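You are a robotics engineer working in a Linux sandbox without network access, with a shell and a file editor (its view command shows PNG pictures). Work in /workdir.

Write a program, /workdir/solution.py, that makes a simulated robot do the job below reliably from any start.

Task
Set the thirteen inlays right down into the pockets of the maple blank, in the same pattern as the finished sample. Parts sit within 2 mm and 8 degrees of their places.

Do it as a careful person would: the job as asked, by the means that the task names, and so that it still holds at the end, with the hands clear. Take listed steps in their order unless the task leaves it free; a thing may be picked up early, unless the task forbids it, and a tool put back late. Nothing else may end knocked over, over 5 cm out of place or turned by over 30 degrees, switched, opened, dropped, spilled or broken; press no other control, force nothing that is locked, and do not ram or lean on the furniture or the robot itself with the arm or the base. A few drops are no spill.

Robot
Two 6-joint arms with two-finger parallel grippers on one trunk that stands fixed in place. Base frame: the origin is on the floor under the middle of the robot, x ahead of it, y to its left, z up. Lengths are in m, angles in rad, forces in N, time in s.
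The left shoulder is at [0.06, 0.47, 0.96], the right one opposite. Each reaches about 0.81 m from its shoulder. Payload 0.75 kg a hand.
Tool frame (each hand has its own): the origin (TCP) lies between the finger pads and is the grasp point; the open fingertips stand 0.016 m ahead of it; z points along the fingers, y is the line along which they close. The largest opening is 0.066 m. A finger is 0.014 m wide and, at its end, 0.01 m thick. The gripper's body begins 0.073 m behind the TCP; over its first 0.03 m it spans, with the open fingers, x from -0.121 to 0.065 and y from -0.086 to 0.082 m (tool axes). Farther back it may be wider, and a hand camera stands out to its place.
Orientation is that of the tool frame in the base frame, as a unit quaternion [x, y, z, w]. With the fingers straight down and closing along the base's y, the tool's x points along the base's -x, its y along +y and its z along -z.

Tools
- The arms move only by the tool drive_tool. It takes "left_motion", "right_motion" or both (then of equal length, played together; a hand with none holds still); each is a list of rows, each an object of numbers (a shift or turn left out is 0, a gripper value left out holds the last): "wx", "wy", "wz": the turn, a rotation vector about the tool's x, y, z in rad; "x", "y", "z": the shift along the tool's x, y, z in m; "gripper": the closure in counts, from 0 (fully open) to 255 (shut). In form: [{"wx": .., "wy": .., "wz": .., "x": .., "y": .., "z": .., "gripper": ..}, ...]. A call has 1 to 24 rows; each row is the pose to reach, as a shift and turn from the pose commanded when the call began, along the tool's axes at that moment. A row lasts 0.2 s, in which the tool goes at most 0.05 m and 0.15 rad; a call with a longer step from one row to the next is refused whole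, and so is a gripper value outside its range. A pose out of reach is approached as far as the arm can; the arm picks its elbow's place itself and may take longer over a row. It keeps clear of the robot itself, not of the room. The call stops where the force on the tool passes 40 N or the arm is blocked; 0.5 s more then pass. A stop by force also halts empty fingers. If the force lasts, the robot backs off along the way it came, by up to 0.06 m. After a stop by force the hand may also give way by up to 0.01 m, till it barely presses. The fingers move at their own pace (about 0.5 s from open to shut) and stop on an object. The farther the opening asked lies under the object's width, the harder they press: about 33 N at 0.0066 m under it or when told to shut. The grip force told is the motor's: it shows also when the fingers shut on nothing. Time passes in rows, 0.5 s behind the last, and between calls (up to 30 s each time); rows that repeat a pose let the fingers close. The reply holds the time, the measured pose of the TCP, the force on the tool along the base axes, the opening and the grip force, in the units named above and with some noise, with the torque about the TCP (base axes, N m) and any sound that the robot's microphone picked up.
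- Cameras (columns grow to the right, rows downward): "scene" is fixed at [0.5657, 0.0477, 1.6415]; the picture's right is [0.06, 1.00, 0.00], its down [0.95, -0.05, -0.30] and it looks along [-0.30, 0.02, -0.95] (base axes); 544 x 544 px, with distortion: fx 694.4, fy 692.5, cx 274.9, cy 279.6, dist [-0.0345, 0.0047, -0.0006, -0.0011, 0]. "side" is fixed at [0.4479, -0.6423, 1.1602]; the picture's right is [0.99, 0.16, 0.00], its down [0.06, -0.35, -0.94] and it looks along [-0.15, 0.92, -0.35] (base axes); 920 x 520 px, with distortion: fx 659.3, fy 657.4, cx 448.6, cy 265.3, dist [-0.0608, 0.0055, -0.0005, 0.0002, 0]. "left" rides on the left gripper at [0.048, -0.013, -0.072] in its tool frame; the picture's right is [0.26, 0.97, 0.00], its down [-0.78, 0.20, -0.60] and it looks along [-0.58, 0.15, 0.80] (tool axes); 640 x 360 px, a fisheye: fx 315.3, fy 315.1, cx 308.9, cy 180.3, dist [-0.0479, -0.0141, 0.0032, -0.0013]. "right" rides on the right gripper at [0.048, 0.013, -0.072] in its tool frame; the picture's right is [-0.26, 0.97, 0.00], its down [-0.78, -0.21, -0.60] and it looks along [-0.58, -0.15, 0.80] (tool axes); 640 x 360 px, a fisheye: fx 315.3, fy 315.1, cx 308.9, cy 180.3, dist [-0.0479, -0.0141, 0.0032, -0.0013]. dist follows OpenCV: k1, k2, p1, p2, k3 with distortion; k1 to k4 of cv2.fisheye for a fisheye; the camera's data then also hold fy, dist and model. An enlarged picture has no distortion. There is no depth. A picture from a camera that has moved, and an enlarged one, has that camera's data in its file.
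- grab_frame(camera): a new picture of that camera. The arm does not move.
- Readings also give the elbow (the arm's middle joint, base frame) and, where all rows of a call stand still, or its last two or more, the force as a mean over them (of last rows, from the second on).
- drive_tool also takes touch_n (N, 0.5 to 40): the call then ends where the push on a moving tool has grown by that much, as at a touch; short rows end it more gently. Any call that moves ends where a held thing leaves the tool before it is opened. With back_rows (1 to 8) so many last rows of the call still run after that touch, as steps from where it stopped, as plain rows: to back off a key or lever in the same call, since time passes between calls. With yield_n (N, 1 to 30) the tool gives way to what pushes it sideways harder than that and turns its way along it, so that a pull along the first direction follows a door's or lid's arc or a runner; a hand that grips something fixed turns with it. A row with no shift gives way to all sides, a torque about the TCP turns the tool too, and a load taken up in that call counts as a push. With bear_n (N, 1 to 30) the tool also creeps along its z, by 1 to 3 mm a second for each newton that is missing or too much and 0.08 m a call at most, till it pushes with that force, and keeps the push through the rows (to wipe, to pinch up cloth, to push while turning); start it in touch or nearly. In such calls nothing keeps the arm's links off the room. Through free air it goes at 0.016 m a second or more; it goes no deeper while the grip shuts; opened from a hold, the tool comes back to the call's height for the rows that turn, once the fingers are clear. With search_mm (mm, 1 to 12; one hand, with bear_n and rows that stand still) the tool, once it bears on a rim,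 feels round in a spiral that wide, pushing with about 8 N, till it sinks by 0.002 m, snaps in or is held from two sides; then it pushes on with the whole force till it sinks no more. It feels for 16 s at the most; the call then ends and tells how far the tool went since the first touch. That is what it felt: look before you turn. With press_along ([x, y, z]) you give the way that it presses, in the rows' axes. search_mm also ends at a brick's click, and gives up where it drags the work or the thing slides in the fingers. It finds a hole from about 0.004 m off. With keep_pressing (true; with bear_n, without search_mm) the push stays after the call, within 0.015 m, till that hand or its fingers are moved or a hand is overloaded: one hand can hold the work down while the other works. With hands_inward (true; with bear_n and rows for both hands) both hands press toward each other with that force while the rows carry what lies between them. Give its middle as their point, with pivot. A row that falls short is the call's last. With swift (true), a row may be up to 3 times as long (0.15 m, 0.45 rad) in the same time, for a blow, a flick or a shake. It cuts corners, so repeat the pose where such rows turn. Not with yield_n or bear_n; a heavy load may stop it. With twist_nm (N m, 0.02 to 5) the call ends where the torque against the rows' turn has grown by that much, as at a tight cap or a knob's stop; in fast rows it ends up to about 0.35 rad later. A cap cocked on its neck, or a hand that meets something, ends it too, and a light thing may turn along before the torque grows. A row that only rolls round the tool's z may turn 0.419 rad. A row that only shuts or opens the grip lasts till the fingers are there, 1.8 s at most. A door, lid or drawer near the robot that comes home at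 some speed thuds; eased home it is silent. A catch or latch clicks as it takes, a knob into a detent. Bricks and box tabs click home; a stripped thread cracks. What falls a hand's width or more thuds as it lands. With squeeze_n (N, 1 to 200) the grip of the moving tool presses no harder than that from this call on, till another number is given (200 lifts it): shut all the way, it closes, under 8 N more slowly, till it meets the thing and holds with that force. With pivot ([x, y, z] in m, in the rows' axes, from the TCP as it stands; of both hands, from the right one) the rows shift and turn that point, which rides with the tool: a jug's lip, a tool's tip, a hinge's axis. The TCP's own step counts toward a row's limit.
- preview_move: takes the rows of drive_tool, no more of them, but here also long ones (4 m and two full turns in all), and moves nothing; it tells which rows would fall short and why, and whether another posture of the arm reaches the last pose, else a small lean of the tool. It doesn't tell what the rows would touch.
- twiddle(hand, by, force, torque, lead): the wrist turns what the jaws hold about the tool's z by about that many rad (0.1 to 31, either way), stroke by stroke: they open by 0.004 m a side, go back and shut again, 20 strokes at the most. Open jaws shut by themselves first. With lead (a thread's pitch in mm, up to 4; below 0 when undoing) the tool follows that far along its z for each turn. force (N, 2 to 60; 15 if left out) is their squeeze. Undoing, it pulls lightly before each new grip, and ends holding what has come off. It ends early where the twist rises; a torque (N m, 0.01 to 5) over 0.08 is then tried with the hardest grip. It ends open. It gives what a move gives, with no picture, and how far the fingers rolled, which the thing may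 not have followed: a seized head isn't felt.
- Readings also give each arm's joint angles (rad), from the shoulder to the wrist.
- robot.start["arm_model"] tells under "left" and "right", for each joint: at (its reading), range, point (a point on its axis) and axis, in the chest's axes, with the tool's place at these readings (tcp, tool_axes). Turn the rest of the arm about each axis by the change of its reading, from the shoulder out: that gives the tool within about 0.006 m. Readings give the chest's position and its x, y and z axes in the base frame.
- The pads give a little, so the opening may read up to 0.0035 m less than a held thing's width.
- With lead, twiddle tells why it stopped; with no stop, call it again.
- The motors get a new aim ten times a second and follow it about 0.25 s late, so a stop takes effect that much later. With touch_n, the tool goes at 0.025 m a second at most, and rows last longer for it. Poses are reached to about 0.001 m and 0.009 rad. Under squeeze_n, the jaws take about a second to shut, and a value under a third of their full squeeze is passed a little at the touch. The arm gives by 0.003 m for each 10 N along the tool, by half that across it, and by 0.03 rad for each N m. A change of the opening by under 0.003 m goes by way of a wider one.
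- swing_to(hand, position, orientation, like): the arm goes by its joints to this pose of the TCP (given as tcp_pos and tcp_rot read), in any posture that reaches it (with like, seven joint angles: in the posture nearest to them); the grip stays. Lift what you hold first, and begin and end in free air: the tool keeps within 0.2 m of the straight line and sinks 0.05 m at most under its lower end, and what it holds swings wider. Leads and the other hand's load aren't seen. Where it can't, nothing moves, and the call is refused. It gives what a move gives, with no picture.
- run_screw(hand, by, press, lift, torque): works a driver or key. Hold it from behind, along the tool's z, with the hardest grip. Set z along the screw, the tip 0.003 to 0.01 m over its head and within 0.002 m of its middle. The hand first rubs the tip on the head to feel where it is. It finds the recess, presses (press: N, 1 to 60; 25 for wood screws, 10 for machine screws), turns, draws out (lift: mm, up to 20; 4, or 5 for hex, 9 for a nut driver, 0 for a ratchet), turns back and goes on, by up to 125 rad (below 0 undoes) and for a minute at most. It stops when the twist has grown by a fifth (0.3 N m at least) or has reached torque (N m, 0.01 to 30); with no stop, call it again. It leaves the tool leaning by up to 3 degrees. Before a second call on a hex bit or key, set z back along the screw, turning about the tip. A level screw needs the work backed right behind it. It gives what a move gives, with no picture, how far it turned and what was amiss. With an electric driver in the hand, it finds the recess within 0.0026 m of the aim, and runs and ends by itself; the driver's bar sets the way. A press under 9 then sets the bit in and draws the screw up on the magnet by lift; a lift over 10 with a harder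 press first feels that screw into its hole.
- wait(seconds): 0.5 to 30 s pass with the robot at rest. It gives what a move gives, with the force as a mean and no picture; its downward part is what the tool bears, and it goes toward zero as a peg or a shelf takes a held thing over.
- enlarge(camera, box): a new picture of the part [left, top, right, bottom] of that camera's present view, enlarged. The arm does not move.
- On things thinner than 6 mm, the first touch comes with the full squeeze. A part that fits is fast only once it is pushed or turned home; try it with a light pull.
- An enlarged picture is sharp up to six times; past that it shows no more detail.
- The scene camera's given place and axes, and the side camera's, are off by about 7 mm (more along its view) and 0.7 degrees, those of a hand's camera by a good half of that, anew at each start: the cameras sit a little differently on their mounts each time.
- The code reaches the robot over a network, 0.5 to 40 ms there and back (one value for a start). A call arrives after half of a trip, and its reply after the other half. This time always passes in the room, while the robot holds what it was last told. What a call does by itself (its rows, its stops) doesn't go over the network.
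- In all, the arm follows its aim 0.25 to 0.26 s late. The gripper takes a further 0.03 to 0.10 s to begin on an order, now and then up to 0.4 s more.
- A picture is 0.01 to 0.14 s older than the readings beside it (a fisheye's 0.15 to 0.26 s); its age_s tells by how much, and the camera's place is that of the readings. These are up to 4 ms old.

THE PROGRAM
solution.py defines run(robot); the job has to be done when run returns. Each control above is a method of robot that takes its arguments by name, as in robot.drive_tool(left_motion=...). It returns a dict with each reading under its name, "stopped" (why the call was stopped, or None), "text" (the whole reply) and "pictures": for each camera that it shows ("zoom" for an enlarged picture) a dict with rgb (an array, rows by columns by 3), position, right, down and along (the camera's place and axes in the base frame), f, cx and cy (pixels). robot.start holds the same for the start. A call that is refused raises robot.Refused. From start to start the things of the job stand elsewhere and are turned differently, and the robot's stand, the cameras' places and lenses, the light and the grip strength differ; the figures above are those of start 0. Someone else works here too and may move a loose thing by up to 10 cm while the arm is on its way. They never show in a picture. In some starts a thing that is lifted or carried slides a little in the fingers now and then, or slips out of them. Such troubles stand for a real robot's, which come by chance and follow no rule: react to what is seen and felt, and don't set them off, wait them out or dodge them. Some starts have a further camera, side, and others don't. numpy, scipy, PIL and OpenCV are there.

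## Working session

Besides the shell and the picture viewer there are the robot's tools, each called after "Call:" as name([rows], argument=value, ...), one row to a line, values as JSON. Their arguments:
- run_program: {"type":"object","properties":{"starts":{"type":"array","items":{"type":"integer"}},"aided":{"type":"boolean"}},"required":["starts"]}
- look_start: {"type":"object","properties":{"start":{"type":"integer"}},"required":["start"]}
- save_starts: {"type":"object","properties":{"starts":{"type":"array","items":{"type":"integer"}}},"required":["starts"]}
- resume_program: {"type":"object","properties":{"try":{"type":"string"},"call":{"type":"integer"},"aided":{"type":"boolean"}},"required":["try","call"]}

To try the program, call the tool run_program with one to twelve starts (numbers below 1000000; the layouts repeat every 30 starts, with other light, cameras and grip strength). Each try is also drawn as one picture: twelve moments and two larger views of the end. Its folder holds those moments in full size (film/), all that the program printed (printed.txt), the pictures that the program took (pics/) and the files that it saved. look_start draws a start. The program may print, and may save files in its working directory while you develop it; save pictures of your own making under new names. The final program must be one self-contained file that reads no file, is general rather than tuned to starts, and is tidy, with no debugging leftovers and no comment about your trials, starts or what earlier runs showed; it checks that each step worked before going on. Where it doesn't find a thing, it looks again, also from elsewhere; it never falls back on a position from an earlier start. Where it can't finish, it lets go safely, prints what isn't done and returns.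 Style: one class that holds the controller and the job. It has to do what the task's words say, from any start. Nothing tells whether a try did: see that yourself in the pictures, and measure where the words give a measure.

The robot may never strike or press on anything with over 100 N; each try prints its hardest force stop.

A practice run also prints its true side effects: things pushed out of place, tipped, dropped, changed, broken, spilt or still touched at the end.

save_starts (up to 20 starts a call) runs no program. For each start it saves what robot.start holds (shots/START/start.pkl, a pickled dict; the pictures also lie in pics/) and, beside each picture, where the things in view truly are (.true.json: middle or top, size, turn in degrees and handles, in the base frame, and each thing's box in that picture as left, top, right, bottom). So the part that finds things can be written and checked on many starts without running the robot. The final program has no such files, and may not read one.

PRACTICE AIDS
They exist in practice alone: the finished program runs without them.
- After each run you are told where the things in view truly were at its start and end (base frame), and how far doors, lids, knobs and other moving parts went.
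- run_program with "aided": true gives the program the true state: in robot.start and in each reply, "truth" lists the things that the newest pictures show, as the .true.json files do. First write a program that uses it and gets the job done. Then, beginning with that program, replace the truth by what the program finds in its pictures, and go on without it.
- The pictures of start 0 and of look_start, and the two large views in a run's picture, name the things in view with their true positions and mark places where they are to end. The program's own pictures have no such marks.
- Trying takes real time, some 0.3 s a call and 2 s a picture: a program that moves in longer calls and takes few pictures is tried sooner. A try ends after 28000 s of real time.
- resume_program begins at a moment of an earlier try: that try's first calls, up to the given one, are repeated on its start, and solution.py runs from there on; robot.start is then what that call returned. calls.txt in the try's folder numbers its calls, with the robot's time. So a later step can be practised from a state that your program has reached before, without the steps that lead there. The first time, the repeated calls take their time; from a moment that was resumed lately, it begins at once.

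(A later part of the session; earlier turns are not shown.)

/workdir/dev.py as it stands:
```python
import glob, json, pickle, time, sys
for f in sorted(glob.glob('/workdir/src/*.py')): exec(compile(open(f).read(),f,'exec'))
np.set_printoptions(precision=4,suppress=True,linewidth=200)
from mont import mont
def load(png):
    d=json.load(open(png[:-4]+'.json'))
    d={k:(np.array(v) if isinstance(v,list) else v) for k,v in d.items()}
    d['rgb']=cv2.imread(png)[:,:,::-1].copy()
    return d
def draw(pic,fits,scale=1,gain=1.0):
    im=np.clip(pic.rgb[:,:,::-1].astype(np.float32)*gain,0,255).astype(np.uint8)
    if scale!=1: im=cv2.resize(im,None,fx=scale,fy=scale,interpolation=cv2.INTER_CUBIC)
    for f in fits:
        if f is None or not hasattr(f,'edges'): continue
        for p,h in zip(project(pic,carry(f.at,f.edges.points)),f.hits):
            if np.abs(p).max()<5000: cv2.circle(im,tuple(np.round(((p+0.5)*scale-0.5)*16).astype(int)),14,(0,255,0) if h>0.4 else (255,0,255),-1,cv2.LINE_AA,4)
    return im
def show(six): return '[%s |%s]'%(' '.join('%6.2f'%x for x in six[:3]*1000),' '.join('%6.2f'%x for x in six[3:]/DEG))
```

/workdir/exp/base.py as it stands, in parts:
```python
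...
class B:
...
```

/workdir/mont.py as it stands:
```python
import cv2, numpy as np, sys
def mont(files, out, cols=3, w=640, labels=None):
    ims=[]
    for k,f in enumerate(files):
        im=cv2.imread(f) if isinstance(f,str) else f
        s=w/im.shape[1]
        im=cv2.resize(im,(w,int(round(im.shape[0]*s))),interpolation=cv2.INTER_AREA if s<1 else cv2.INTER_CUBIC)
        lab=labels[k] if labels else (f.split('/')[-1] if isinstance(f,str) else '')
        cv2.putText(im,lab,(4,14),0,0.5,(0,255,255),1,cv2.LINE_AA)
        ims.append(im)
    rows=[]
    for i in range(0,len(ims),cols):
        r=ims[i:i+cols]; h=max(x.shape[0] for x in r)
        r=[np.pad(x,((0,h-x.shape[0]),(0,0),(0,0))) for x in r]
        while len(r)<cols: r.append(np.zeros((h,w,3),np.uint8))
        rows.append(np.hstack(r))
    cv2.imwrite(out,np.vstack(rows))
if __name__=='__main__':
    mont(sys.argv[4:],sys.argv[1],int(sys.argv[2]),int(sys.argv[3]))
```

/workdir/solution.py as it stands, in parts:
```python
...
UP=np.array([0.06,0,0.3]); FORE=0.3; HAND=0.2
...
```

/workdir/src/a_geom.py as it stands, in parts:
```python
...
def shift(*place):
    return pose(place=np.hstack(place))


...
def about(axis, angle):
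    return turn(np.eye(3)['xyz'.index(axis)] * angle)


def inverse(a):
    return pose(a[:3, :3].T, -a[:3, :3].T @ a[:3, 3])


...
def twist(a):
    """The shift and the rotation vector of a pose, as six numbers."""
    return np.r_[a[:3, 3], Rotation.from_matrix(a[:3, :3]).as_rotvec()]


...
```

View /workdir/pics/a.png

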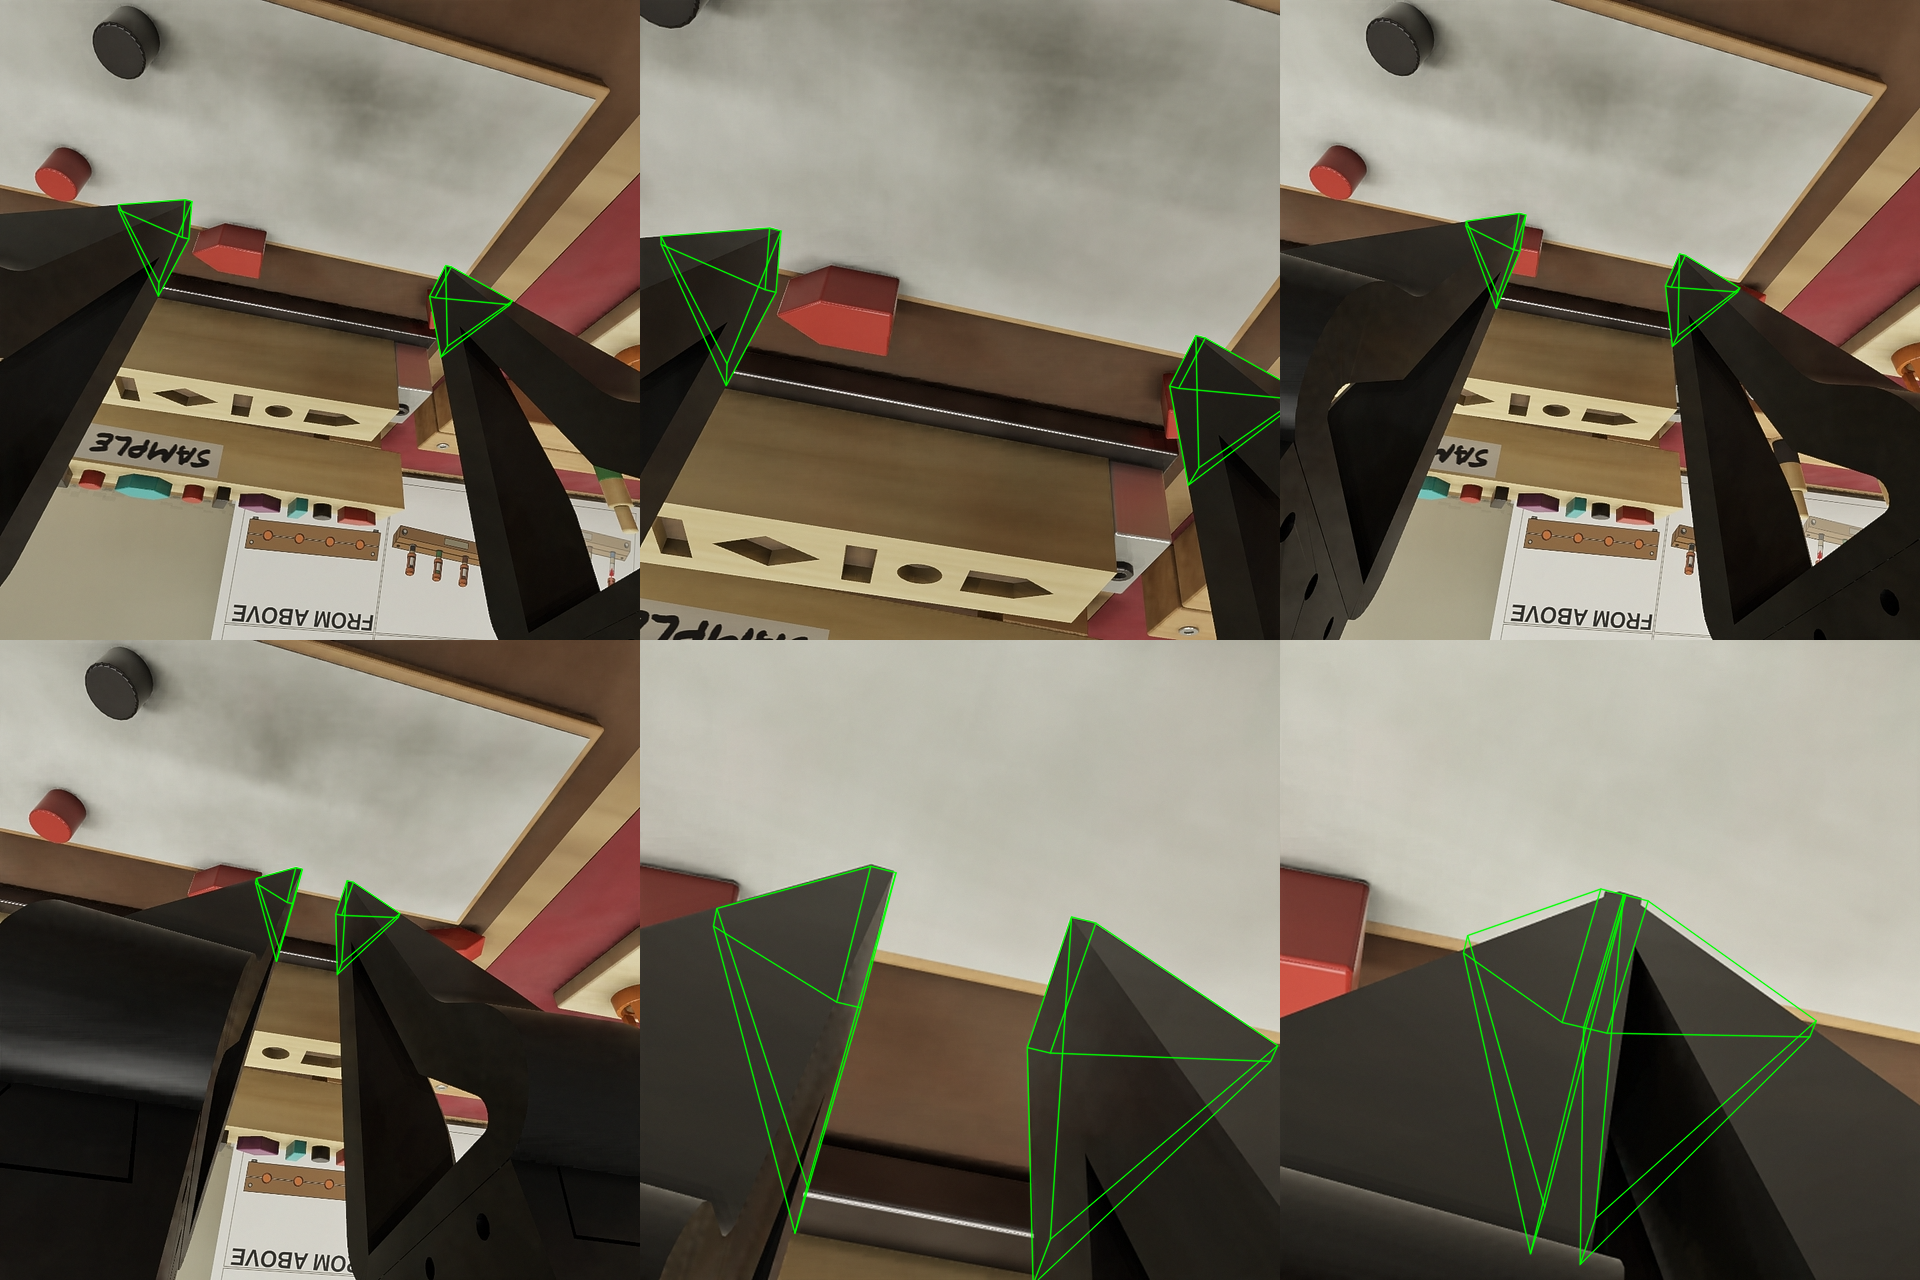

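```bash
cd /workdir && cat > src/d_arm.py <<'EOF'
# ---------------------------------------------------------------- the arms

SIDES = ('left', 'right')
SHOULDERS = {'left': np.array([0.06, 0.47, 0.96]), 'right': np.array([0.06, -0.47, 0.96])}
JOINT_SIGNS = {'left': np.array([-1, 1, 1, -1, 1, -1]), 'right': np.ones(6)}
UPPER_ARM, FOREARM, HAND, TCP_TO_TIPS = np.array([0.06, 0, 0.3]), 0.3, 0.216, 0.016
LINKS = [('z', np.zeros(3)), ('y', UPPER_ARM), ('y', UP * FOREARM), ('z', np.zeros(3)), ('y', np.zeros(3)),
         ('z', UP * HAND)]


def chain(side, joints):
    """The hand's pose, and the shift and turn of the hand for a radian of each joint."""
    at, axes, points = shift(SHOULDERS[side]), [], []
    for (axis, link), angle in zip(LINKS, joints):
        axes.append(at[:3, 'xyz'.index(axis)])
        points.append(at[:3, 3])
        at = at @ about(axis, angle) @ shift(link)
    return at, np.c_[np.cross(axes, at[:3, 3] - np.array(points)), axes].T


def hand_at(side, joints):
    return chain(side, joints)[0]


def joints_for(side, hands):
    """The joint angles, elbow up, for hand poses; an elbow angle near 0.2 means that the pose is out of reach."""
    wrist = hands[..., :3, 3] - hands[..., :3, 2] * HAND - SHOULDERS[side]
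    upper, kink = np.linalg.norm(UPPER_ARM), np.arctan2(UPPER_ARM[0], UPPER_ARM[2])
    bend = np.arccos(np.clip(((wrist ** 2).sum(-1) - upper ** 2 - FOREARM ** 2) / (2 * upper * FOREARM), -1, 1))
    waist = np.arctan2(wrist[..., 1], wrist[..., 0])
    shoulder = (np.arctan2(np.hypot(wrist[..., 0], wrist[..., 1]), wrist[..., 2]) - kink
                - np.arctan2(FOREARM * np.sin(bend), upper + FOREARM * np.cos(bend)))
    elbow = bend + kink
    forearm = Rotation.from_euler('ZY', np.stack([waist, shoulder + elbow], -1)).as_matrix()
    rest = np.swapaxes(forearm, -1, -2) @ hands[..., :3, :3]
    return np.stack([waist, shoulder, elbow, np.arctan2(rest[..., 1, 2], rest[..., 0, 2]),
                     np.arccos(np.clip(rest[..., 2, 2], -1, 1)), np.arctan2(rest[..., 2, 1], -rest[..., 2, 0])], -1)


def leaning(place, heading, lean):
    """A hand pose whose fingers point down and lean toward the heading, with the camera on the side behind."""
    return shift(place) @ about('z', heading) @ about('y', np.pi - lean)
EOF
cat > exp/e4.py <<'EOF'
import pickle
def run(robot):
    log=[]; cmd={}; rng=np.random.default_rng(1)
    def tcp(s,q): return hand_at(s,q)@shift(0,0,-TCP_TO_TIPS)
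    def note(r,tag):
        if r['stopped']: print('STOP',r['stopped'])
        log.append((tag,r['clock'],{s:(cmd[s].copy(),np.array(r[s+'_joint angles'])[[0,1,3,4,5,6]]*JOINT_SIGNS[s],r[s+'_tcp_pos'],r[s+'_ft_force']) for s in cmd}))
    def swing(s,q):
        T=tcp(s,q); cmd[s]=q
        return robot.swing_to(hand=s,position=T[:3,3].tolist(),orientation=Rotation.from_matrix(T[:3,:3]).as_quat().tolist(),like=np.insert(q*JOINT_SIGNS[s],2,0).tolist())
    def rows(paths,tag):
        k={}
        for s,p in paths.items():
            b=inverse(tcp(s,cmd[s])); k[s+'_motion']=[dict(zip(('x','y','z','wx','wy','wz'),twist(b@tcp(s,q)).tolist())) for q in p]; cmd[s]=p[-1]
        note(robot.drive_tool(**k),tag)
    M=np.array([-1,1,1,-1,1,-1])
    Q=[]
    while len(Q)<22:
        q=joints_for('left',leaning([rng.uniform(.35,.62),rng.uniform(.19,.3),rng.uniform(.9,.94)],rng.uniform(-2,1.5),rng.uniform(-.4,.8)))
        if rng.random()<.5: q[2]-=rng.uniform(0,.5); q[1]+=.2
        h=hand_at('left',q)
        if q[2]>.55 and q[4]>.35 and abs(q[5])<2.6 and h[2,3]>.89 and h[1,3]>.17 and h[2,2]<-.6: Q.append(q)
    swing('left',Q[0]); note(swing('right',Q[0]*M),'swing')
    D=np.array([.02,.04,.04,.03,.03,.03])*[1,1,-1,1,-1,1]
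    for q in Q:
        T={'left':q,'right':q*M}
        n=int(np.abs(q-cmd['left']).sum()/0.12)+2; a=dict(cmd); ts=np.arange(1,n+1)/n
        for i in range(0,n,24): rows({s:[a[s]+(T[s]-a[s])*t-np.array([0,.15,0,0,0,0])*np.sin(np.pi*t) for t in ts[i:i+24]] for s in T},'go')
        for sg in (1,-1):
            rows({s:[T[s]-sg*D*t for t in (.5,1,1,.5,0,0)] for s in T},sg)
    q=Q[-1]; T={'left':q,'right':q*M}
    for i in range(30): rows({s:[T[s]-D*t for t in (.5,1,1,.5,0,0)] for s in T},'rep')
    for i in range(6): note(robot.wait(seconds=[.5,1,2,4,8,16][i]),'wait')
    pickle.dump(log,open('log.pkl','wb'))
EOF
cat src/*.py exp/e4.py > solution.py
```

```text
(no output)
```

Call:
run_program(starts=[0,7,14])

```text
start 0: the program crashed; ended at 3 s after 3 calls; force stops 0; side effects: none; picture: runs/007_start0/film.png
truly, at the start (base frame, m): red arrow inlay middle [0.491, 0.116, 0.753], turned -89.0 degrees; black dot inlay middle [0.428, 0.087, 0.753], turned 86.0 degrees; teal bar inlay middle [0.497, -0.043, 0.752], turned 112.0 degrees; purple diamond inlay middle [0.428, -0.069, 0.753], turned 100.0 degrees; black bar inlay middle [0.373, 0.195, 0.746], turned 6.0 degrees; red dot inlay middle [0.473, 0.061, 0.753], turned 91.0 degrees; teal lozenge inlay middle [0.366, 0.012, 0.746], turned -81.0 degrees; red dot inlay middle [0.473, -0.095, 0.753], turned 82.0 degrees; black bar inlay middle [0.379, -0.107, 0.746], turned 77.0 degrees; purple diamond inlay middle [0.391, 0.119, 0.746], turned -174.0 degrees; teal bar inlay middle [0.473, 0.009, 0.753], turned -10.0 degrees; black dot inlay middle [0.415, -0.027, 0.753], turned 159.0 degrees; red arrow inlay middle [0.505, 0.219, 0.747], turned 112.0 degrees; green cue tip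 middle [0.412, 0.319, 0.761], turned -90.0 degrees; white ferrule middle [0.46, 0.319, 0.759], turned -90.0 degrees; felt-topped inlay board middle [0.451, 0.035, 0.743], turned -90.0 degrees
truly, at the end (base frame, m): red arrow inlay middle [0.491, 0.116, 0.753], turned -89.0 degrees; black dot inlay middle [0.428, 0.087, 0.753], turned 86.0 degrees; teal bar inlay middle [0.497, -0.043, 0.752], turned 112.0 degrees; purple diamond inlay middle [0.428, -0.069, 0.753], turned 100.0 degrees; black bar inlay middle [0.373, 0.195, 0.746], turned 6.0 degrees; red dot inlay middle [0.473, 0.061, 0.753], turned 91.0 degrees; teal lozenge inlay middle [0.366, 0.012, 0.746], turned -81.0 degrees; red dot inlay middle [0.473, -0.095, 0.753], turned 82.0 degrees; black bar inlay middle [0.379, -0.107, 0.746], turned 77.0 degrees; purple diamond inlay middle [0.391, 0.119, 0.746], turned -174.0 degrees; teal bar inlay middle [0.473, 0.009, 0.753], turned -10.0 degrees; black dot inlay middle [0.415, -0.027, 0.753], turned 159.0 degrees; red arrow inlay middle [0.505, 0.219, 0.747], turned 112.0 degrees; orange tip clamp middle [0.51, 0.319, 0.773], turned -90.0 degrees; orange tip clamp middle [0.51, 0.373, 0.773], turned -90.0 degrees; white ferrule middle [0.46, 0.319, 0.759], turned -90.0 degrees
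Traceback (most recent call last):
  File "solution.py", line 423, in run
    for i in range(0,n,24): rows({s:[a[s]+(T[s]-a[s])*t-np.array([0,.15,0,0,0,0])*np.sin(np.pi*t) for t in ts[i:i+24]] for s in T},'go')
                            ~~~~^^^^^^^^^^^^^^^^^^^^^^^^^^^^^^^^^^^^^^^^^^^^^^^^^^^^^^^^^^^^^^^^^^^^^^^^^^^^^^^^^^^^^^^^^^^^^^^^^^^^^^^^
  File "solution.py", line 410, in rows
    note(robot.drive_tool(**k),tag)
         ~~~~~~~~~~~~~~~~^^^^^
Refused: row 1 steps farther than a row can; nothing moved

start 7: the program crashed; ended at 3 s after 3 calls; force stops 0; side effects: none; picture: runs/007_start7/film.png
truly, at the start (base frame, m): red arrow inlay middle [0.523, 0.063, 0.753], turned -101.0 degrees; black dot inlay middle [0.492, 0.046, 0.753], turned 133.0 degrees; teal bar inlay middle [0.527, -0.112, 0.753], turned -134.0 degrees; purple diamond inlay middle [0.478, -0.119, 0.753], turned 100.0 degrees; black bar inlay middle [0.425, 0.175, 0.746], turned -95.0 degrees; red dot inlay middle [0.523, 0.011, 0.753], turned 91.0 degrees; teal lozenge inlay middle [0.421, -0.008, 0.746], turned -57.0 degrees; red dot inlay middle [0.523, -0.145, 0.753], turned 82.0 degrees; black bar inlay middle [0.437, -0.214, 0.746], turned -160.0 degrees; purple diamond inlay middle [0.418, 0.069, 0.746], turned -48.0 degrees; teal bar inlay middle [0.523, -0.041, 0.753], turned -10.0 degrees; black dot inlay middle [0.445, -0.069, 0.746], turned -86.0 degrees; red arrow inlay middle [0.523, 0.115, 0.753], turned -86.0 degrees; green cue tip middle [0.462, 0.269, 0.761], turned -90.0 degrees; white ferrule middle [0.51, 0.269, 0.759], turned -90.0 degrees; blue cue tip middle [0.462, 0.323, 0.761], turned -90.0 degrees
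truly, at the end (base frame, m): red arrow inlay middle [0.523, 0.063, 0.753], turned -101.0 degrees; black dot inlay middle [0.492, 0.046, 0.753], turned 133.0 degrees; teal bar inlay middle [0.527, -0.112, 0.753], turned -134.0 degrees; purple diamond inlay middle [0.478, -0.119, 0.753], turned 100.0 degrees; black bar inlay middle [0.425, 0.175, 0.746], turned -95.0 degrees; red dot inlay middle [0.523, 0.011, 0.753], turned 91.0 degrees; teal lozenge inlay middle [0.421, -0.008, 0.746], turned -57.0 degrees; red dot inlay middle [0.523, -0.145, 0.753], turned 82.0 degrees; black bar inlay middle [0.437, -0.214, 0.746], turned -160.0 degrees; purple diamond inlay middle [0.418, 0.069, 0.746], turned -48.0 degrees; teal bar inlay middle [0.523, -0.041, 0.753], turned -10.0 degrees; black dot inlay middle [0.445, -0.069, 0.746], turned -86.0 degrees; red arrow inlay middle [0.523, 0.115, 0.753], turned -86.0 degrees; orange tip clamp middle [0.56, 0.269, 0.773], turned -90.0 degrees; orange tip clamp middle [0.56, 0.323, 0.773], turned -90.0 degrees; white ferrule middle [0.51, 0.269, 0.759], turned -90.0 degrees
Traceback (most recent call last):
  File "solution.py", line 423, in run
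    for i in range(0,n,24): rows({s:[a[s]+(T[s]-a[s])*t-np.array([0,.15,0,0,0,0])*np.sin(np.pi*t) for t in ts[i:i+24]] for s in T},'go')
                            ~~~~^^^^^^^^^^^^^^^^^^^^^^^^^^^^^^^^^^^^^^^^^^^^^^^^^^^^^^^^^^^^^^^^^^^^^^^^^^^^^^^^^^^^^^^^^^^^^^^^^^^^^^^^
  File "solution.py", line 410, in rows
    note(robot.drive_tool(**k),tag)
         ~~~~~~~~~~~~~~~~^^^^^
Refused: row 1 steps farther than a row can; nothing moved

start 14: the program crashed; ended at 4 s after 3 calls; force stops 0; side effects: none; picture: runs/007_start14/film.png
truly, at the start (base frame, m): red arrow inlay middle [0.524, 0.126, 0.753], turned -100.0 degrees; black dot inlay middle [0.479, 0.1, 0.753], turned 87.0 degrees; teal bar inlay middle [0.559, -0.049, 0.744], turned 172.0 degrees; purple diamond inlay middle [0.481, -0.056, 0.753], turned 101.0 degrees; black bar inlay middle [0.43, 0.22, 0.746], turned 27.0 degrees; red dot inlay middle [0.524, 0.074, 0.753], turned 92.0 degrees; teal lozenge inlay middle [0.423, 0.114, 0.746], turned -155.0 degrees; red dot inlay middle [0.485, -0.163, 0.746], turned 77.0 degrees; black bar inlay middle [0.422, -0.155, 0.746], turned -36.0 degrees; purple diamond inlay middle [0.442, 0.168, 0.748], turned -100.0 degrees; teal bar inlay middle [0.525, 0.022, 0.753], turned -9.0 degrees; black dot inlay middle [0.48, -0.004, 0.753], turned 88.0 degrees; red arrow inlay middle [0.499, 0.215, 0.753], turned -42.0 degrees; felt-topped inlay board middle [0.503, 0.048, 0.743], turned -89.0 degrees; pocketed maple blank middle [0.603, 0.035, 0.764], turned -90.0 degrees; green cue tip middle [0.462, 0.319, 0.761], turned -90.0 degrees
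truly, at the end (base frame, m): red arrow inlay middle [0.524, 0.126, 0.753], turned -100.0 degrees; black dot inlay middle [0.479, 0.1, 0.753], turned 87.0 degrees; teal bar inlay middle [0.559, -0.049, 0.744], turned 172.0 degrees; purple diamond inlay middle [0.481, -0.056, 0.753], turned 101.0 degrees; black bar inlay middle [0.43, 0.22, 0.746], turned 27.0 degrees; red dot inlay middle [0.524, 0.074, 0.753], turned 92.0 degrees; teal lozenge inlay middle [0.423, 0.114, 0.746], turned -155.0 degrees; red dot inlay middle [0.485, -0.163, 0.746], turned 77.0 degrees; black bar inlay middle [0.422, -0.155, 0.746], turned -36.0 degrees; purple diamond inlay middle [0.442, 0.168, 0.748], turned -100.0 degrees; teal bar inlay middle [0.525, 0.022, 0.753], turned -9.0 degrees; black dot inlay middle [0.48, -0.004, 0.753], turned 88.0 degrees; red arrow inlay middle [0.499, 0.215, 0.753], turned -42.0 degrees; orange tip clamp middle [0.56, 0.319, 0.773], turned -90.0 degrees; orange tip clamp middle [0.56, 0.373, 0.773], turned -90.0 degrees; white ferrule middle [0.51, 0.319, 0.759], turned -90.0 degrees
Traceback (most recent call last):
  File "solution.py", line 423, in run
    for i in range(0,n,24): rows({s:[a[s]+(T[s]-a[s])*t-np.array([0,.15,0,0,0,0])*np.sin(np.pi*t) for t in ts[i:i+24]] for s in T},'go')
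                            ~~~~^^^^^^^^^^^^^^^^^^^^^^^^^^^^^^^^^^^^^^^^^^^^^^^^^^^^^^^^^^^^^^^^^^^^^^^^^^^^^^^^^^^^^^^^^^^^^^^^^^^^^^^^
  File "solution.py", line 410, in rows
    note(robot.drive_tool(**k),tag)
         ~~~~~~~~~~~~~~~~^^^^^
Refused: row 1 steps farther than a row can; nothing moved
```

```bash
cd /workdir && sed -i 's|n=int(np.abs(q-cmd\[.left.\]).sum()/0.12)+2;|n=int(np.abs((q-cmd["left"])*[2,2,1,1,1,1]).sum()/0.12)+9;|; s|(.5,1,1,.5,0,0)|(.5,1,1,1,.5,0,0)|g' exp/e4.py && cat src/*.py exp/e4.py > solution.py && cat > dry.py <<'EOF'
import runpy, numpy as np, os
class R:
    t=0
    def rep(s): return {'stopped':None,'clock':s.t,**{h+k:np.zeros(7 if 'joint' in k else 3) for h in('left','right') for k in('_joint angles','_tcp_pos','_ft_force')}}
    def swing_to(s,**k): return s.rep()
    def wait(s,**k): return s.rep()
    def drive_tool(s,**k):
        for h in ('left_motion','right_motion'):
            if h in k:
                a=np.array([[0]*6]+[[r.get(n,0) for n in ('x','y','z','wx','wy','wz')] for r in k[h]]); d=np.diff(a,axis=0)
                assert len(d)<=24 and np.linalg.norm(d[:,:3],axis=1).max()<.05 and np.linalg.norm(d[:,3:],axis=1).max()<.15,d
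        s.t+=.2*len(d)+.5; return s.rep()
os.chdir('/tmp'); r=R(); runpy.run_path('/workdir/solution.py')['run'](r); print(r.t)
EOF
python3 dry.py
```

```text
342.8999999999995
```

Call:
run_program(starts=[0,7,14])

```text
start 0: the program ran to its end; ended at 395 s after 131 calls; force stops 0; side effects: none; picture: runs/008_start0/film.png
truly, at the start (base frame, m): red arrow inlay middle [0.491, 0.116, 0.753], turned -89.0 degrees; black dot inlay middle [0.428, 0.087, 0.753], turned 86.0 degrees; teal bar inlay middle [0.497, -0.043, 0.752], turned 112.0 degrees; purple diamond inlay middle [0.428, -0.069, 0.753], turned 100.0 degrees; black bar inlay middle [0.373, 0.195, 0.746], turned 6.0 degrees; red dot inlay middle [0.473, 0.061, 0.753], turned 91.0 degrees; teal lozenge inlay middle [0.366, 0.012, 0.746], turned -81.0 degrees; red dot inlay middle [0.473, -0.095, 0.753], turned 82.0 degrees; black bar inlay middle [0.379, -0.107, 0.746], turned 77.0 degrees; purple diamond inlay middle [0.391, 0.119, 0.746], turned -174.0 degrees; teal bar inlay middle [0.473, 0.009, 0.753], turned -10.0 degrees; black dot inlay middle [0.415, -0.027, 0.753], turned 159.0 degrees; red arrow inlay middle [0.505, 0.219, 0.747], turned 112.0 degrees; green cue tip middle [0.412, 0.319, 0.761], turned -90.0 degrees; white ferrule middle [0.46, 0.319, 0.759], turned -90.0 degrees; felt-topped inlay board middle [0.451, 0.035, 0.743], turned -90.0 degrees
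truly, at the end (base frame, m): red arrow inlay middle [0.491, 0.116, 0.753], turned -89.0 degrees; black dot inlay middle [0.428, 0.087, 0.753], turned 86.0 degrees; teal bar inlay middle [0.497, -0.043, 0.752], turned 112.0 degrees; purple diamond inlay middle [0.428, -0.069, 0.753], turned 100.0 degrees; black bar inlay middle [0.373, 0.195, 0.746], turned 6.0 degrees; red dot inlay middle [0.473, 0.061, 0.753], turned 91.0 degrees; teal lozenge inlay middle [0.366, 0.012, 0.746], turned -81.0 degrees; red dot inlay middle [0.473, -0.095, 0.753], turned 82.0 degrees; black bar inlay middle [0.379, -0.107, 0.746], turned 77.0 degrees; purple diamond inlay middle [0.391, 0.119, 0.746], turned -174.0 degrees; teal bar inlay middle [0.473, 0.009, 0.753], turned -10.0 degrees; black dot inlay middle [0.415, -0.027, 0.753], turned 159.0 degrees; red arrow inlay middle [0.505, 0.219, 0.747], turned 112.0 degrees; orange tip clamp middle [0.51, 0.319, 0.773], turned -90.0 degrees; orange tip clamp middle [0.51, 0.373, 0.773], turned -90.0 degrees; white ferrule middle [0.46, 0.319, 0.759], turned -90.0 degrees

start 7: the program ran to its end; ended at 395 s after 131 calls; force stops 0; side effects: none; picture: runs/008_start7/film.png
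truly, at the start (base frame, m): red arrow inlay middle [0.523, 0.063, 0.753], turned -101.0 degrees; black dot inlay middle [0.492, 0.046, 0.753], turned 133.0 degrees; teal bar inlay middle [0.527, -0.112, 0.753], turned -134.0 degrees; purple diamond inlay middle [0.478, -0.119, 0.753], turned 100.0 degrees; black bar inlay middle [0.425, 0.175, 0.746], turned -95.0 degrees; red dot inlay middle [0.523, 0.011, 0.753], turned 91.0 degrees; teal lozenge inlay middle [0.421, -0.008, 0.746], turned -57.0 degrees; red dot inlay middle [0.523, -0.145, 0.753], turned 82.0 degrees; black bar inlay middle [0.437, -0.214, 0.746], turned -160.0 degrees; purple diamond inlay middle [0.418, 0.069, 0.746], turned -48.0 degrees; teal bar inlay middle [0.523, -0.041, 0.753], turned -10.0 degrees; black dot inlay middle [0.445, -0.069, 0.746], turned -86.0 degrees; red arrow inlay middle [0.523, 0.115, 0.753], turned -86.0 degrees; green cue tip middle [0.462, 0.269, 0.761], turned -90.0 degrees; white ferrule middle [0.51, 0.269, 0.759], turned -90.0 degrees; blue cue tip middle [0.462, 0.323, 0.761], turned -90.0 degrees
truly, at the end (base frame, m): red arrow inlay middle [0.523, 0.063, 0.753], turned -101.0 degrees; black dot inlay middle [0.492, 0.046, 0.753], turned 133.0 degrees; teal bar inlay middle [0.527, -0.112, 0.753], turned -134.0 degrees; purple diamond inlay middle [0.478, -0.119, 0.753], turned 100.0 degrees; black bar inlay middle [0.425, 0.175, 0.746], turned -95.0 degrees; red dot inlay middle [0.523, 0.011, 0.753], turned 91.0 degrees; teal lozenge inlay middle [0.421, -0.008, 0.746], turned -57.0 degrees; red dot inlay middle [0.523, -0.145, 0.753], turned 82.0 degrees; black bar inlay middle [0.437, -0.214, 0.746], turned -160.0 degrees; purple diamond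 inlay middle [0.418, 0.069, 0.746], turned -48.0 degrees; teal bar inlay middle [0.523, -0.041, 0.753], turned -10.0 degrees; black dot inlay middle [0.445, -0.069, 0.746], turned -86.0 degrees; red arrow inlay middle [0.523, 0.115, 0.753], turned -86.0 degrees; orange tip clamp middle [0.56, 0.269, 0.773], turned -90.0 degrees; orange tip clamp middle [0.56, 0.323, 0.773], turned -90.0 degrees; white ferrule middle [0.51, 0.269, 0.759], turned -90.0 degrees

start 14: the program ran to its end; ended at 394 s after 131 calls; force stops 0; side effects: none; picture: runs/008_start14/film.png
truly, at the start (base frame, m): red arrow inlay middle [0.524, 0.126, 0.753], turned -100.0 degrees; black dot inlay middle [0.479, 0.1, 0.753], turned 87.0 degrees; teal bar inlay middle [0.559, -0.049, 0.744], turned 172.0 degrees; purple diamond inlay middle [0.481, -0.056, 0.753], turned 101.0 degrees; black bar inlay middle [0.43, 0.22, 0.746], turned 27.0 degrees; red dot inlay middle [0.524, 0.074, 0.753], turned 92.0 degrees; teal lozenge inlay middle [0.423, 0.114, 0.746], turned -155.0 degrees; red dot inlay middle [0.485, -0.163, 0.746], turned 77.0 degrees; black bar inlay middle [0.422, -0.155, 0.746], turned -36.0 degrees; purple diamond inlay middle [0.442, 0.168, 0.748], turned -100.0 degrees; teal bar inlay middle [0.525, 0.022, 0.753], turned -9.0 degrees; black dot inlay middle [0.48, -0.004, 0.753], turned 88.0 degrees; red arrow inlay middle [0.499, 0.215, 0.753], turned -42.0 degrees; felt-topped inlay board middle [0.503, 0.048, 0.743], turned -89.0 degrees; pocketed maple blank middle [0.603, 0.035, 0.764], turned -90.0 degrees; green cue tip middle [0.462, 0.319, 0.761], turned -90.0 degrees
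truly, at the end (base frame, m): red arrow inlay middle [0.524, 0.126, 0.753], turned -100.0 degrees; black dot inlay middle [0.479, 0.1, 0.753], turned 87.0 degrees; teal bar inlay middle [0.559, -0.049, 0.744], turned 172.0 degrees; purple diamond inlay middle [0.481, -0.056, 0.753], turned 101.0 degrees; black bar inlay middle [0.43, 0.22, 0.746], turned 27.0 degrees; red dot inlay middle [0.524, 0.074, 0.753], turned 92.0 degrees; teal lozenge inlay middle [0.423, 0.114, 0.746], turned -155.0 degrees; red dot inlay middle [0.485, -0.163, 0.746], turned 77.0 degrees; black bar inlay middle [0.422, -0.155, 0.746], turned -36.0 degrees; purple diamond inlay middle [0.442, 0.168, 0.748], turned -100.0 degrees; teal bar inlay middle [0.525, 0.022, 0.753], turned -9.0 degrees; black dot inlay middle [0.48, -0.004, 0.753], turned 88.0 degrees; red arrow inlay middle [0.499, 0.215, 0.753], turned -42.0 degrees; orange tip clamp middle [0.56, 0.319, 0.773], turned -90.0 degrees; white ferrule middle [0.51, 0.319, 0.759], turned -90.0 degrees; orange tip clamp middle [0.56, 0.373, 0.773], turned -90.0 degrees
```

```bash
cd /workdir && cat > t4.py <<'EOF'
from dev import *
np.set_printoptions(precision=1)
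def grav(side,q):
    at=shift(SHOULDERS[side]); F=[];ax=[];pt=[]
    for (axis,link),a in zip(LINKS,q):
        ax.append(at[:3,'xyz'.index(axis)]); pt.append(at[:3,3]); at=at@about(axis,a); F.append(at); at=at@shift(link)
    ax=np.array(ax); m=np.cross(UP,ax)  # dz = m . (p - o)
    R=F[5][:3,:3]
    return m@np.c_[F[1][:3,:3]@UPPER_ARM,F[2][:3,2]*.3,R[:,2]*.1,R[:,0]*.1]*np.array([[1,1,1,1],[1,1,1,1],[0,1,1,1],[0,0,1,1],[0,0,1,1],[0,0,1,1]])
sg=np.array([1,1,-1,1,-1,1])
for st in (0,7,14):
    L=pickle.load(open(f'runs/008_start{st}/log.pkl','rb'))
    for s in SIDES:
        P=np.array([l[2][s][1]-l[2][s][0] for l in L if l[0]==1])*1e3; N=np.array([l[2][s][1]-l[2][s][0] for l in L if l[0]==-1])*1e3
        Q=np.array([l[2][s][0] for l in L if l[0]==1]); C=(P+N)/2; B=(N-P)/2*sg
        R=np.array([l[2][s][1]-l[2][s][0] for l in L if l[0]=='rep'])*1e3
        print(st,s,'band',B.mean(0),B.std(0),'centre',C.mean(0),C.std(0),'rep sd',R.std(0),'diff sd',np.diff(R,axis=0).std(0)/2**.5)
        G=np.array([grav(s,q) for q in Q]); o=''
        for j,cols in ((1,[0,1,2]),(2,[1,2,3]),(3,[2,3]),(4,[2,3]),(5,[3])):
            A=np.c_[G[:,j,cols],np.ones(len(Q))]; c=np.linalg.lstsq(A,C[:,j],rcond=None)[0]; o+=' j%d %s %.1f'%(j+1,c,(A@c-C[:,j]).std())
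        print('   ',o)
        if st==0 and s=='left':
            print(np.c_[C,B,Q[:,1:3]*10]); print(np.array([l[2][s][1]-l[2][s][0] for l in L[-7:]])*1e3); print(R[::3])
EOF
python3 t4.py
```

```text
0 left band [ 4.7 11.8  7.1  2.2  2.4  5.4] [1.6 3.5 7.  1.5 4.2 2.3] centre [-3.2 21.5 -8.5 -1.3 16.4 -0.2] [ 4.4  6.9  7.9  9.4  7.2 10.9] rep sd [ 2.2 10.5 19.2  2.7  8.7  2.9] diff sd [ 1.9  9.5 17.3  3.   8.8  2.3]
     j2 [ -76.5 -127.6  -10.7  -28. ] 3.3 j3 [  54.5 -119.3  -86.5    9.3] 6.6 j4 [-302.6   -6.7    0.4] 5.5 j5 [11.7 95.7 13.3] 5.9 j6 [-21.5  -0.2] 10.9
[[ -0.1  27.    9.6  -0.7  -1.2   1.7   3.   13.5   9.    3.5   1.5   5.5   6.1  10.4]
 [ -4.7  23.4  -7.   -3.   18.8   2.2   2.5  14.   12.    4.5  -3.5   4.    5.5  12.1]
 [ -1.9  27.9 -14.6   0.4  23.   -0.9   1.5  12.5   3.5   3.5   4.5   4.5   6.5  10.4]
 [ -1.2  21.6  -5.8  -4.9   9.3   4.6   4.5  11.5   7.5   1.5   4.5   3.5   4.4  13.8]
 [ -3.4  18.4  -2.7  -2.3  11.4  -2.8   4.5  12.    7.    1.5   1.    4.5   5.3  11.8]
 [  4.1  17.6  -7.1  13.3  17.4  -9.3   5.   12.5  10.5   3.5  -1.    5.5   2.9  17.3]
 [  8.6  17.4  -3.9  -8.8   6.9  15.6   3.5   9.    2.5   5.5   5.    1.    4.1  15.2]
 [  1.1  17.4  -3.    9.5   5.7  -4.7   3.5   9.    7.    1.5   3.5   5.    1.8  19.6]
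 [  3.4  25.9  -6.   -9.6  10.7  15.4   4.5  15.   10.5   1.5   1.    8.    5.4  13.6]
 [ -4.2  22.7 -10.6   0.4  22.7  -4.    5.5  10.5   7.    1.    2.5   4.5   2.   16.4]
 [ -3.6  24.7  -9.7  -3.5  20.1  -3.8   4.5  13.    7.    4.    1.5   5.5   5.3  11.9]
 [ -6.1  25.1 -12.7   1.7  21.3  -4.7   4.5  13.    6.    1.    3.5   4.    6.7  10. ]
 [ -7.7   8.8  -2.1  20.3  12.2 -21.8   9.   11.    9.    0.    2.5  10.5   1.1  20.3]
 [ -8.5  18.2  -9.   -0.6  19.5  -4.4   6.5   9.5   5.5   2.5   6.    6.    1.7  18. ]
 [ -6.9   7.9  -4.4 -28.3  14.1  26.5   6.5  12.   12.5  -1.    0.5  10.    1.1  21.2]
 [ -5.2  28.9 -13.4  -3.6  19.    4.2   5.   15.5  10.    2.    1.5   3.5   7.6   8.7]
 [-10.4  15.   -9.7   8.5  20.3 -20.6   4.    7.    6.    4.    2.5   4.5   1.   19.3]
 [ -2.   18.1  -4.8  -3.1  18.1   4.9   7.   12.    8.    0.5   2.5   4.5   4.1  15.3]
 [ -3.9  22.5  -7.4   2.5  13.5  -7.2   5.   12.5  11.5   1.   -2.5   6.    3.8  14.8]
 [ -4.3  26.4 -13.5 -11.7  23.7  10.3   4.   20.   18.5   1.5  -5.    4.5   6.2  11.4]
 [ -7.1  17.9 -12.9  -7.   25.6   4.8   2.5  13.    7.5   2.5   3.5   3.5   2.3  17.5]
 [ -6.   40.4 -35.7   1.9  29.5  -9.8   6.    1.  -21.    2.5  17.5  10.5   9.3   5.8]]
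[[ -7.   32.4 -39.7  -2.6  30.  -13.3]
 [ -7.   32.4 -39.7  -2.6  30.  -13.3]
 [ -7.   32.4 -39.7  -2.6  30.  -11.3]
 [ -7.   32.4 -39.7  -2.6  30.  -11.3]
 [ -7.   34.4 -40.7  -0.6  31.  -11.3]
 [ -7.   34.4 -40.7  -0.6  31.  -11.3]
 [ -5.   36.4 -42.7  -0.6  31.  -11.3]]
[[-14.   27.4 -32.7  -2.6  28.  -22.3]
 [ -7.   25.4 -32.7  -5.6  31.  -13.3]
 [ -8.   39.4 -58.7  -5.6  42.  -15.3]
 [ -7.    9.4   0.3   1.4  19.   -9.3]
 [ -7.   30.4 -35.7  -7.6  33.  -15.3]
 [ -7.   16.4 -11.7  -2.6  24.   -8.3]
 [-10.   25.4 -32.7   1.4  33.  -16.3]
 [ -8.   15.4  -2.7  -5.6  17.  -15.3]
 [-10.   23.4 -26.7  -0.6  26.  -11.3]
 [ -7.   27.4 -28.7  -0.6  31.  -15.3]]
0 right band [ 4.5 12.1  9.4  2.1  1.1  6.3] [1.3 2.4 2.9 1.6 2.7 2.3] centre [ 4.6 20.5 -7.6  0.8 16.3  2.2] [ 4.8  6.   6.1  8.9  5.1 11.3] rep sd [ 2.1  8.1 14.3  1.9  8.2  2. ] diff sd [ 2.4  6.3 12.   2.   7.4  1.9]
     j2 [ -68.1 -132.2  -80.8  -29.7] 2.9 j3 [189.7  94.5  32.8  45.7] 5.4 j4 [-276.    -9.5   -0.7] 5.7 j5 [-60.6  27.7  15.1] 4.8 j6 [-83.7   2.4] 11.3
7 left band [ 3.9 12.2  7.5  2.   1.7  4.4] [1.4 2.2 1.8 2.3 2.3 2.6] centre [ -2.6  22.7 -10.2  -0.7  16.3  -0.7] [3.5 7.5 9.5 8.2 6.7 9. ] rep sd [1.  4.1 7.5 1.8 5.4 2.3] diff sd [1.  3.7 7.  1.6 5.2 2.6]
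     j2 [-119.9  -11.8   -2.5   -1.6] 3.3 j3 [  94.6 -164.4 -141.7   20.9] 6.5 j4 [-233.3   16.8    1.3] 4.4 j5 [ 43.7 115.7  12.7] 4.5 j6 [-197.5   -1.2] 8.9
7 right band [ 4.  11.9  6.9  2.8  3.   5.1] [1.1 1.5 2.7 1.8 1.2 2.9] centre [ 2.4 21.3 -4.3  1.9 12.3  0.8] [3.5 5.7 5.8 7.2 5.2 7.4] rep sd [0.9 5.9 9.1 1.4 5.3 2. ] diff sd [ 1.   6.5 10.1  1.5  6.   2.1]
     j2 [-95.4 -24.2 -80.1  -3.1] 2.6 j3 [ 93.1  33.5 -36.4  24. ] 5.4 j4 [-232.9    0.9    0.4] 3.8 j5 [-49.9  57.   10.1] 4.3 j6 [-173.5    1.1] 7.4
14 left band [ 2.9 11.1  6.3  2.4  3.   5.9] [1.3 2.2 2.1 1.4 1.8 2.3] centre [-1.  21.9 -8.8 -1.9 15.9  2.2] [2.4 7.3 8.  8.4 5.8 9.6] rep sd [ 1.8  7.  12.4  1.7  8.2  2.7] diff sd [ 1.4  6.5 12.   1.6  8.6  2.5]
     j2 [-125.     6.    -6.7    1.8] 2.8 j3 [  78.  -159.   -63.8   14.3] 6.5 j4 [-262.4   -2.8   -0.3] 4.8 j5 [67.5 79.3 13.6] 4.7 j6 [11.6  2.2] 9.6
14 right band [ 5.  11.5  6.   2.5  3.2  6.8] [1.5 2.2 5.5 1.6 3.2 2.4] centre [ 3.6 22.1 -8.2 -0.  15.6  2.7] [4.1 6.1 6.6 8.  5.2 9.7] rep sd [ 1.9  6.4 12.6  2.   6.5  2.5] diff sd [ 1.8  6.  10.7  2.2  6.3  2.4]
     j2 [-107.5   24.6   -6.5   10.3] 2.6 j3 [  48.2 -120.3  -64.1    6.8] 5.5 j4 [-216.1   21.9   -2.1] 4.2 j5 [23.3 66.2 13.5] 4.4 j6 [-70.    2.8] 9.7
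```

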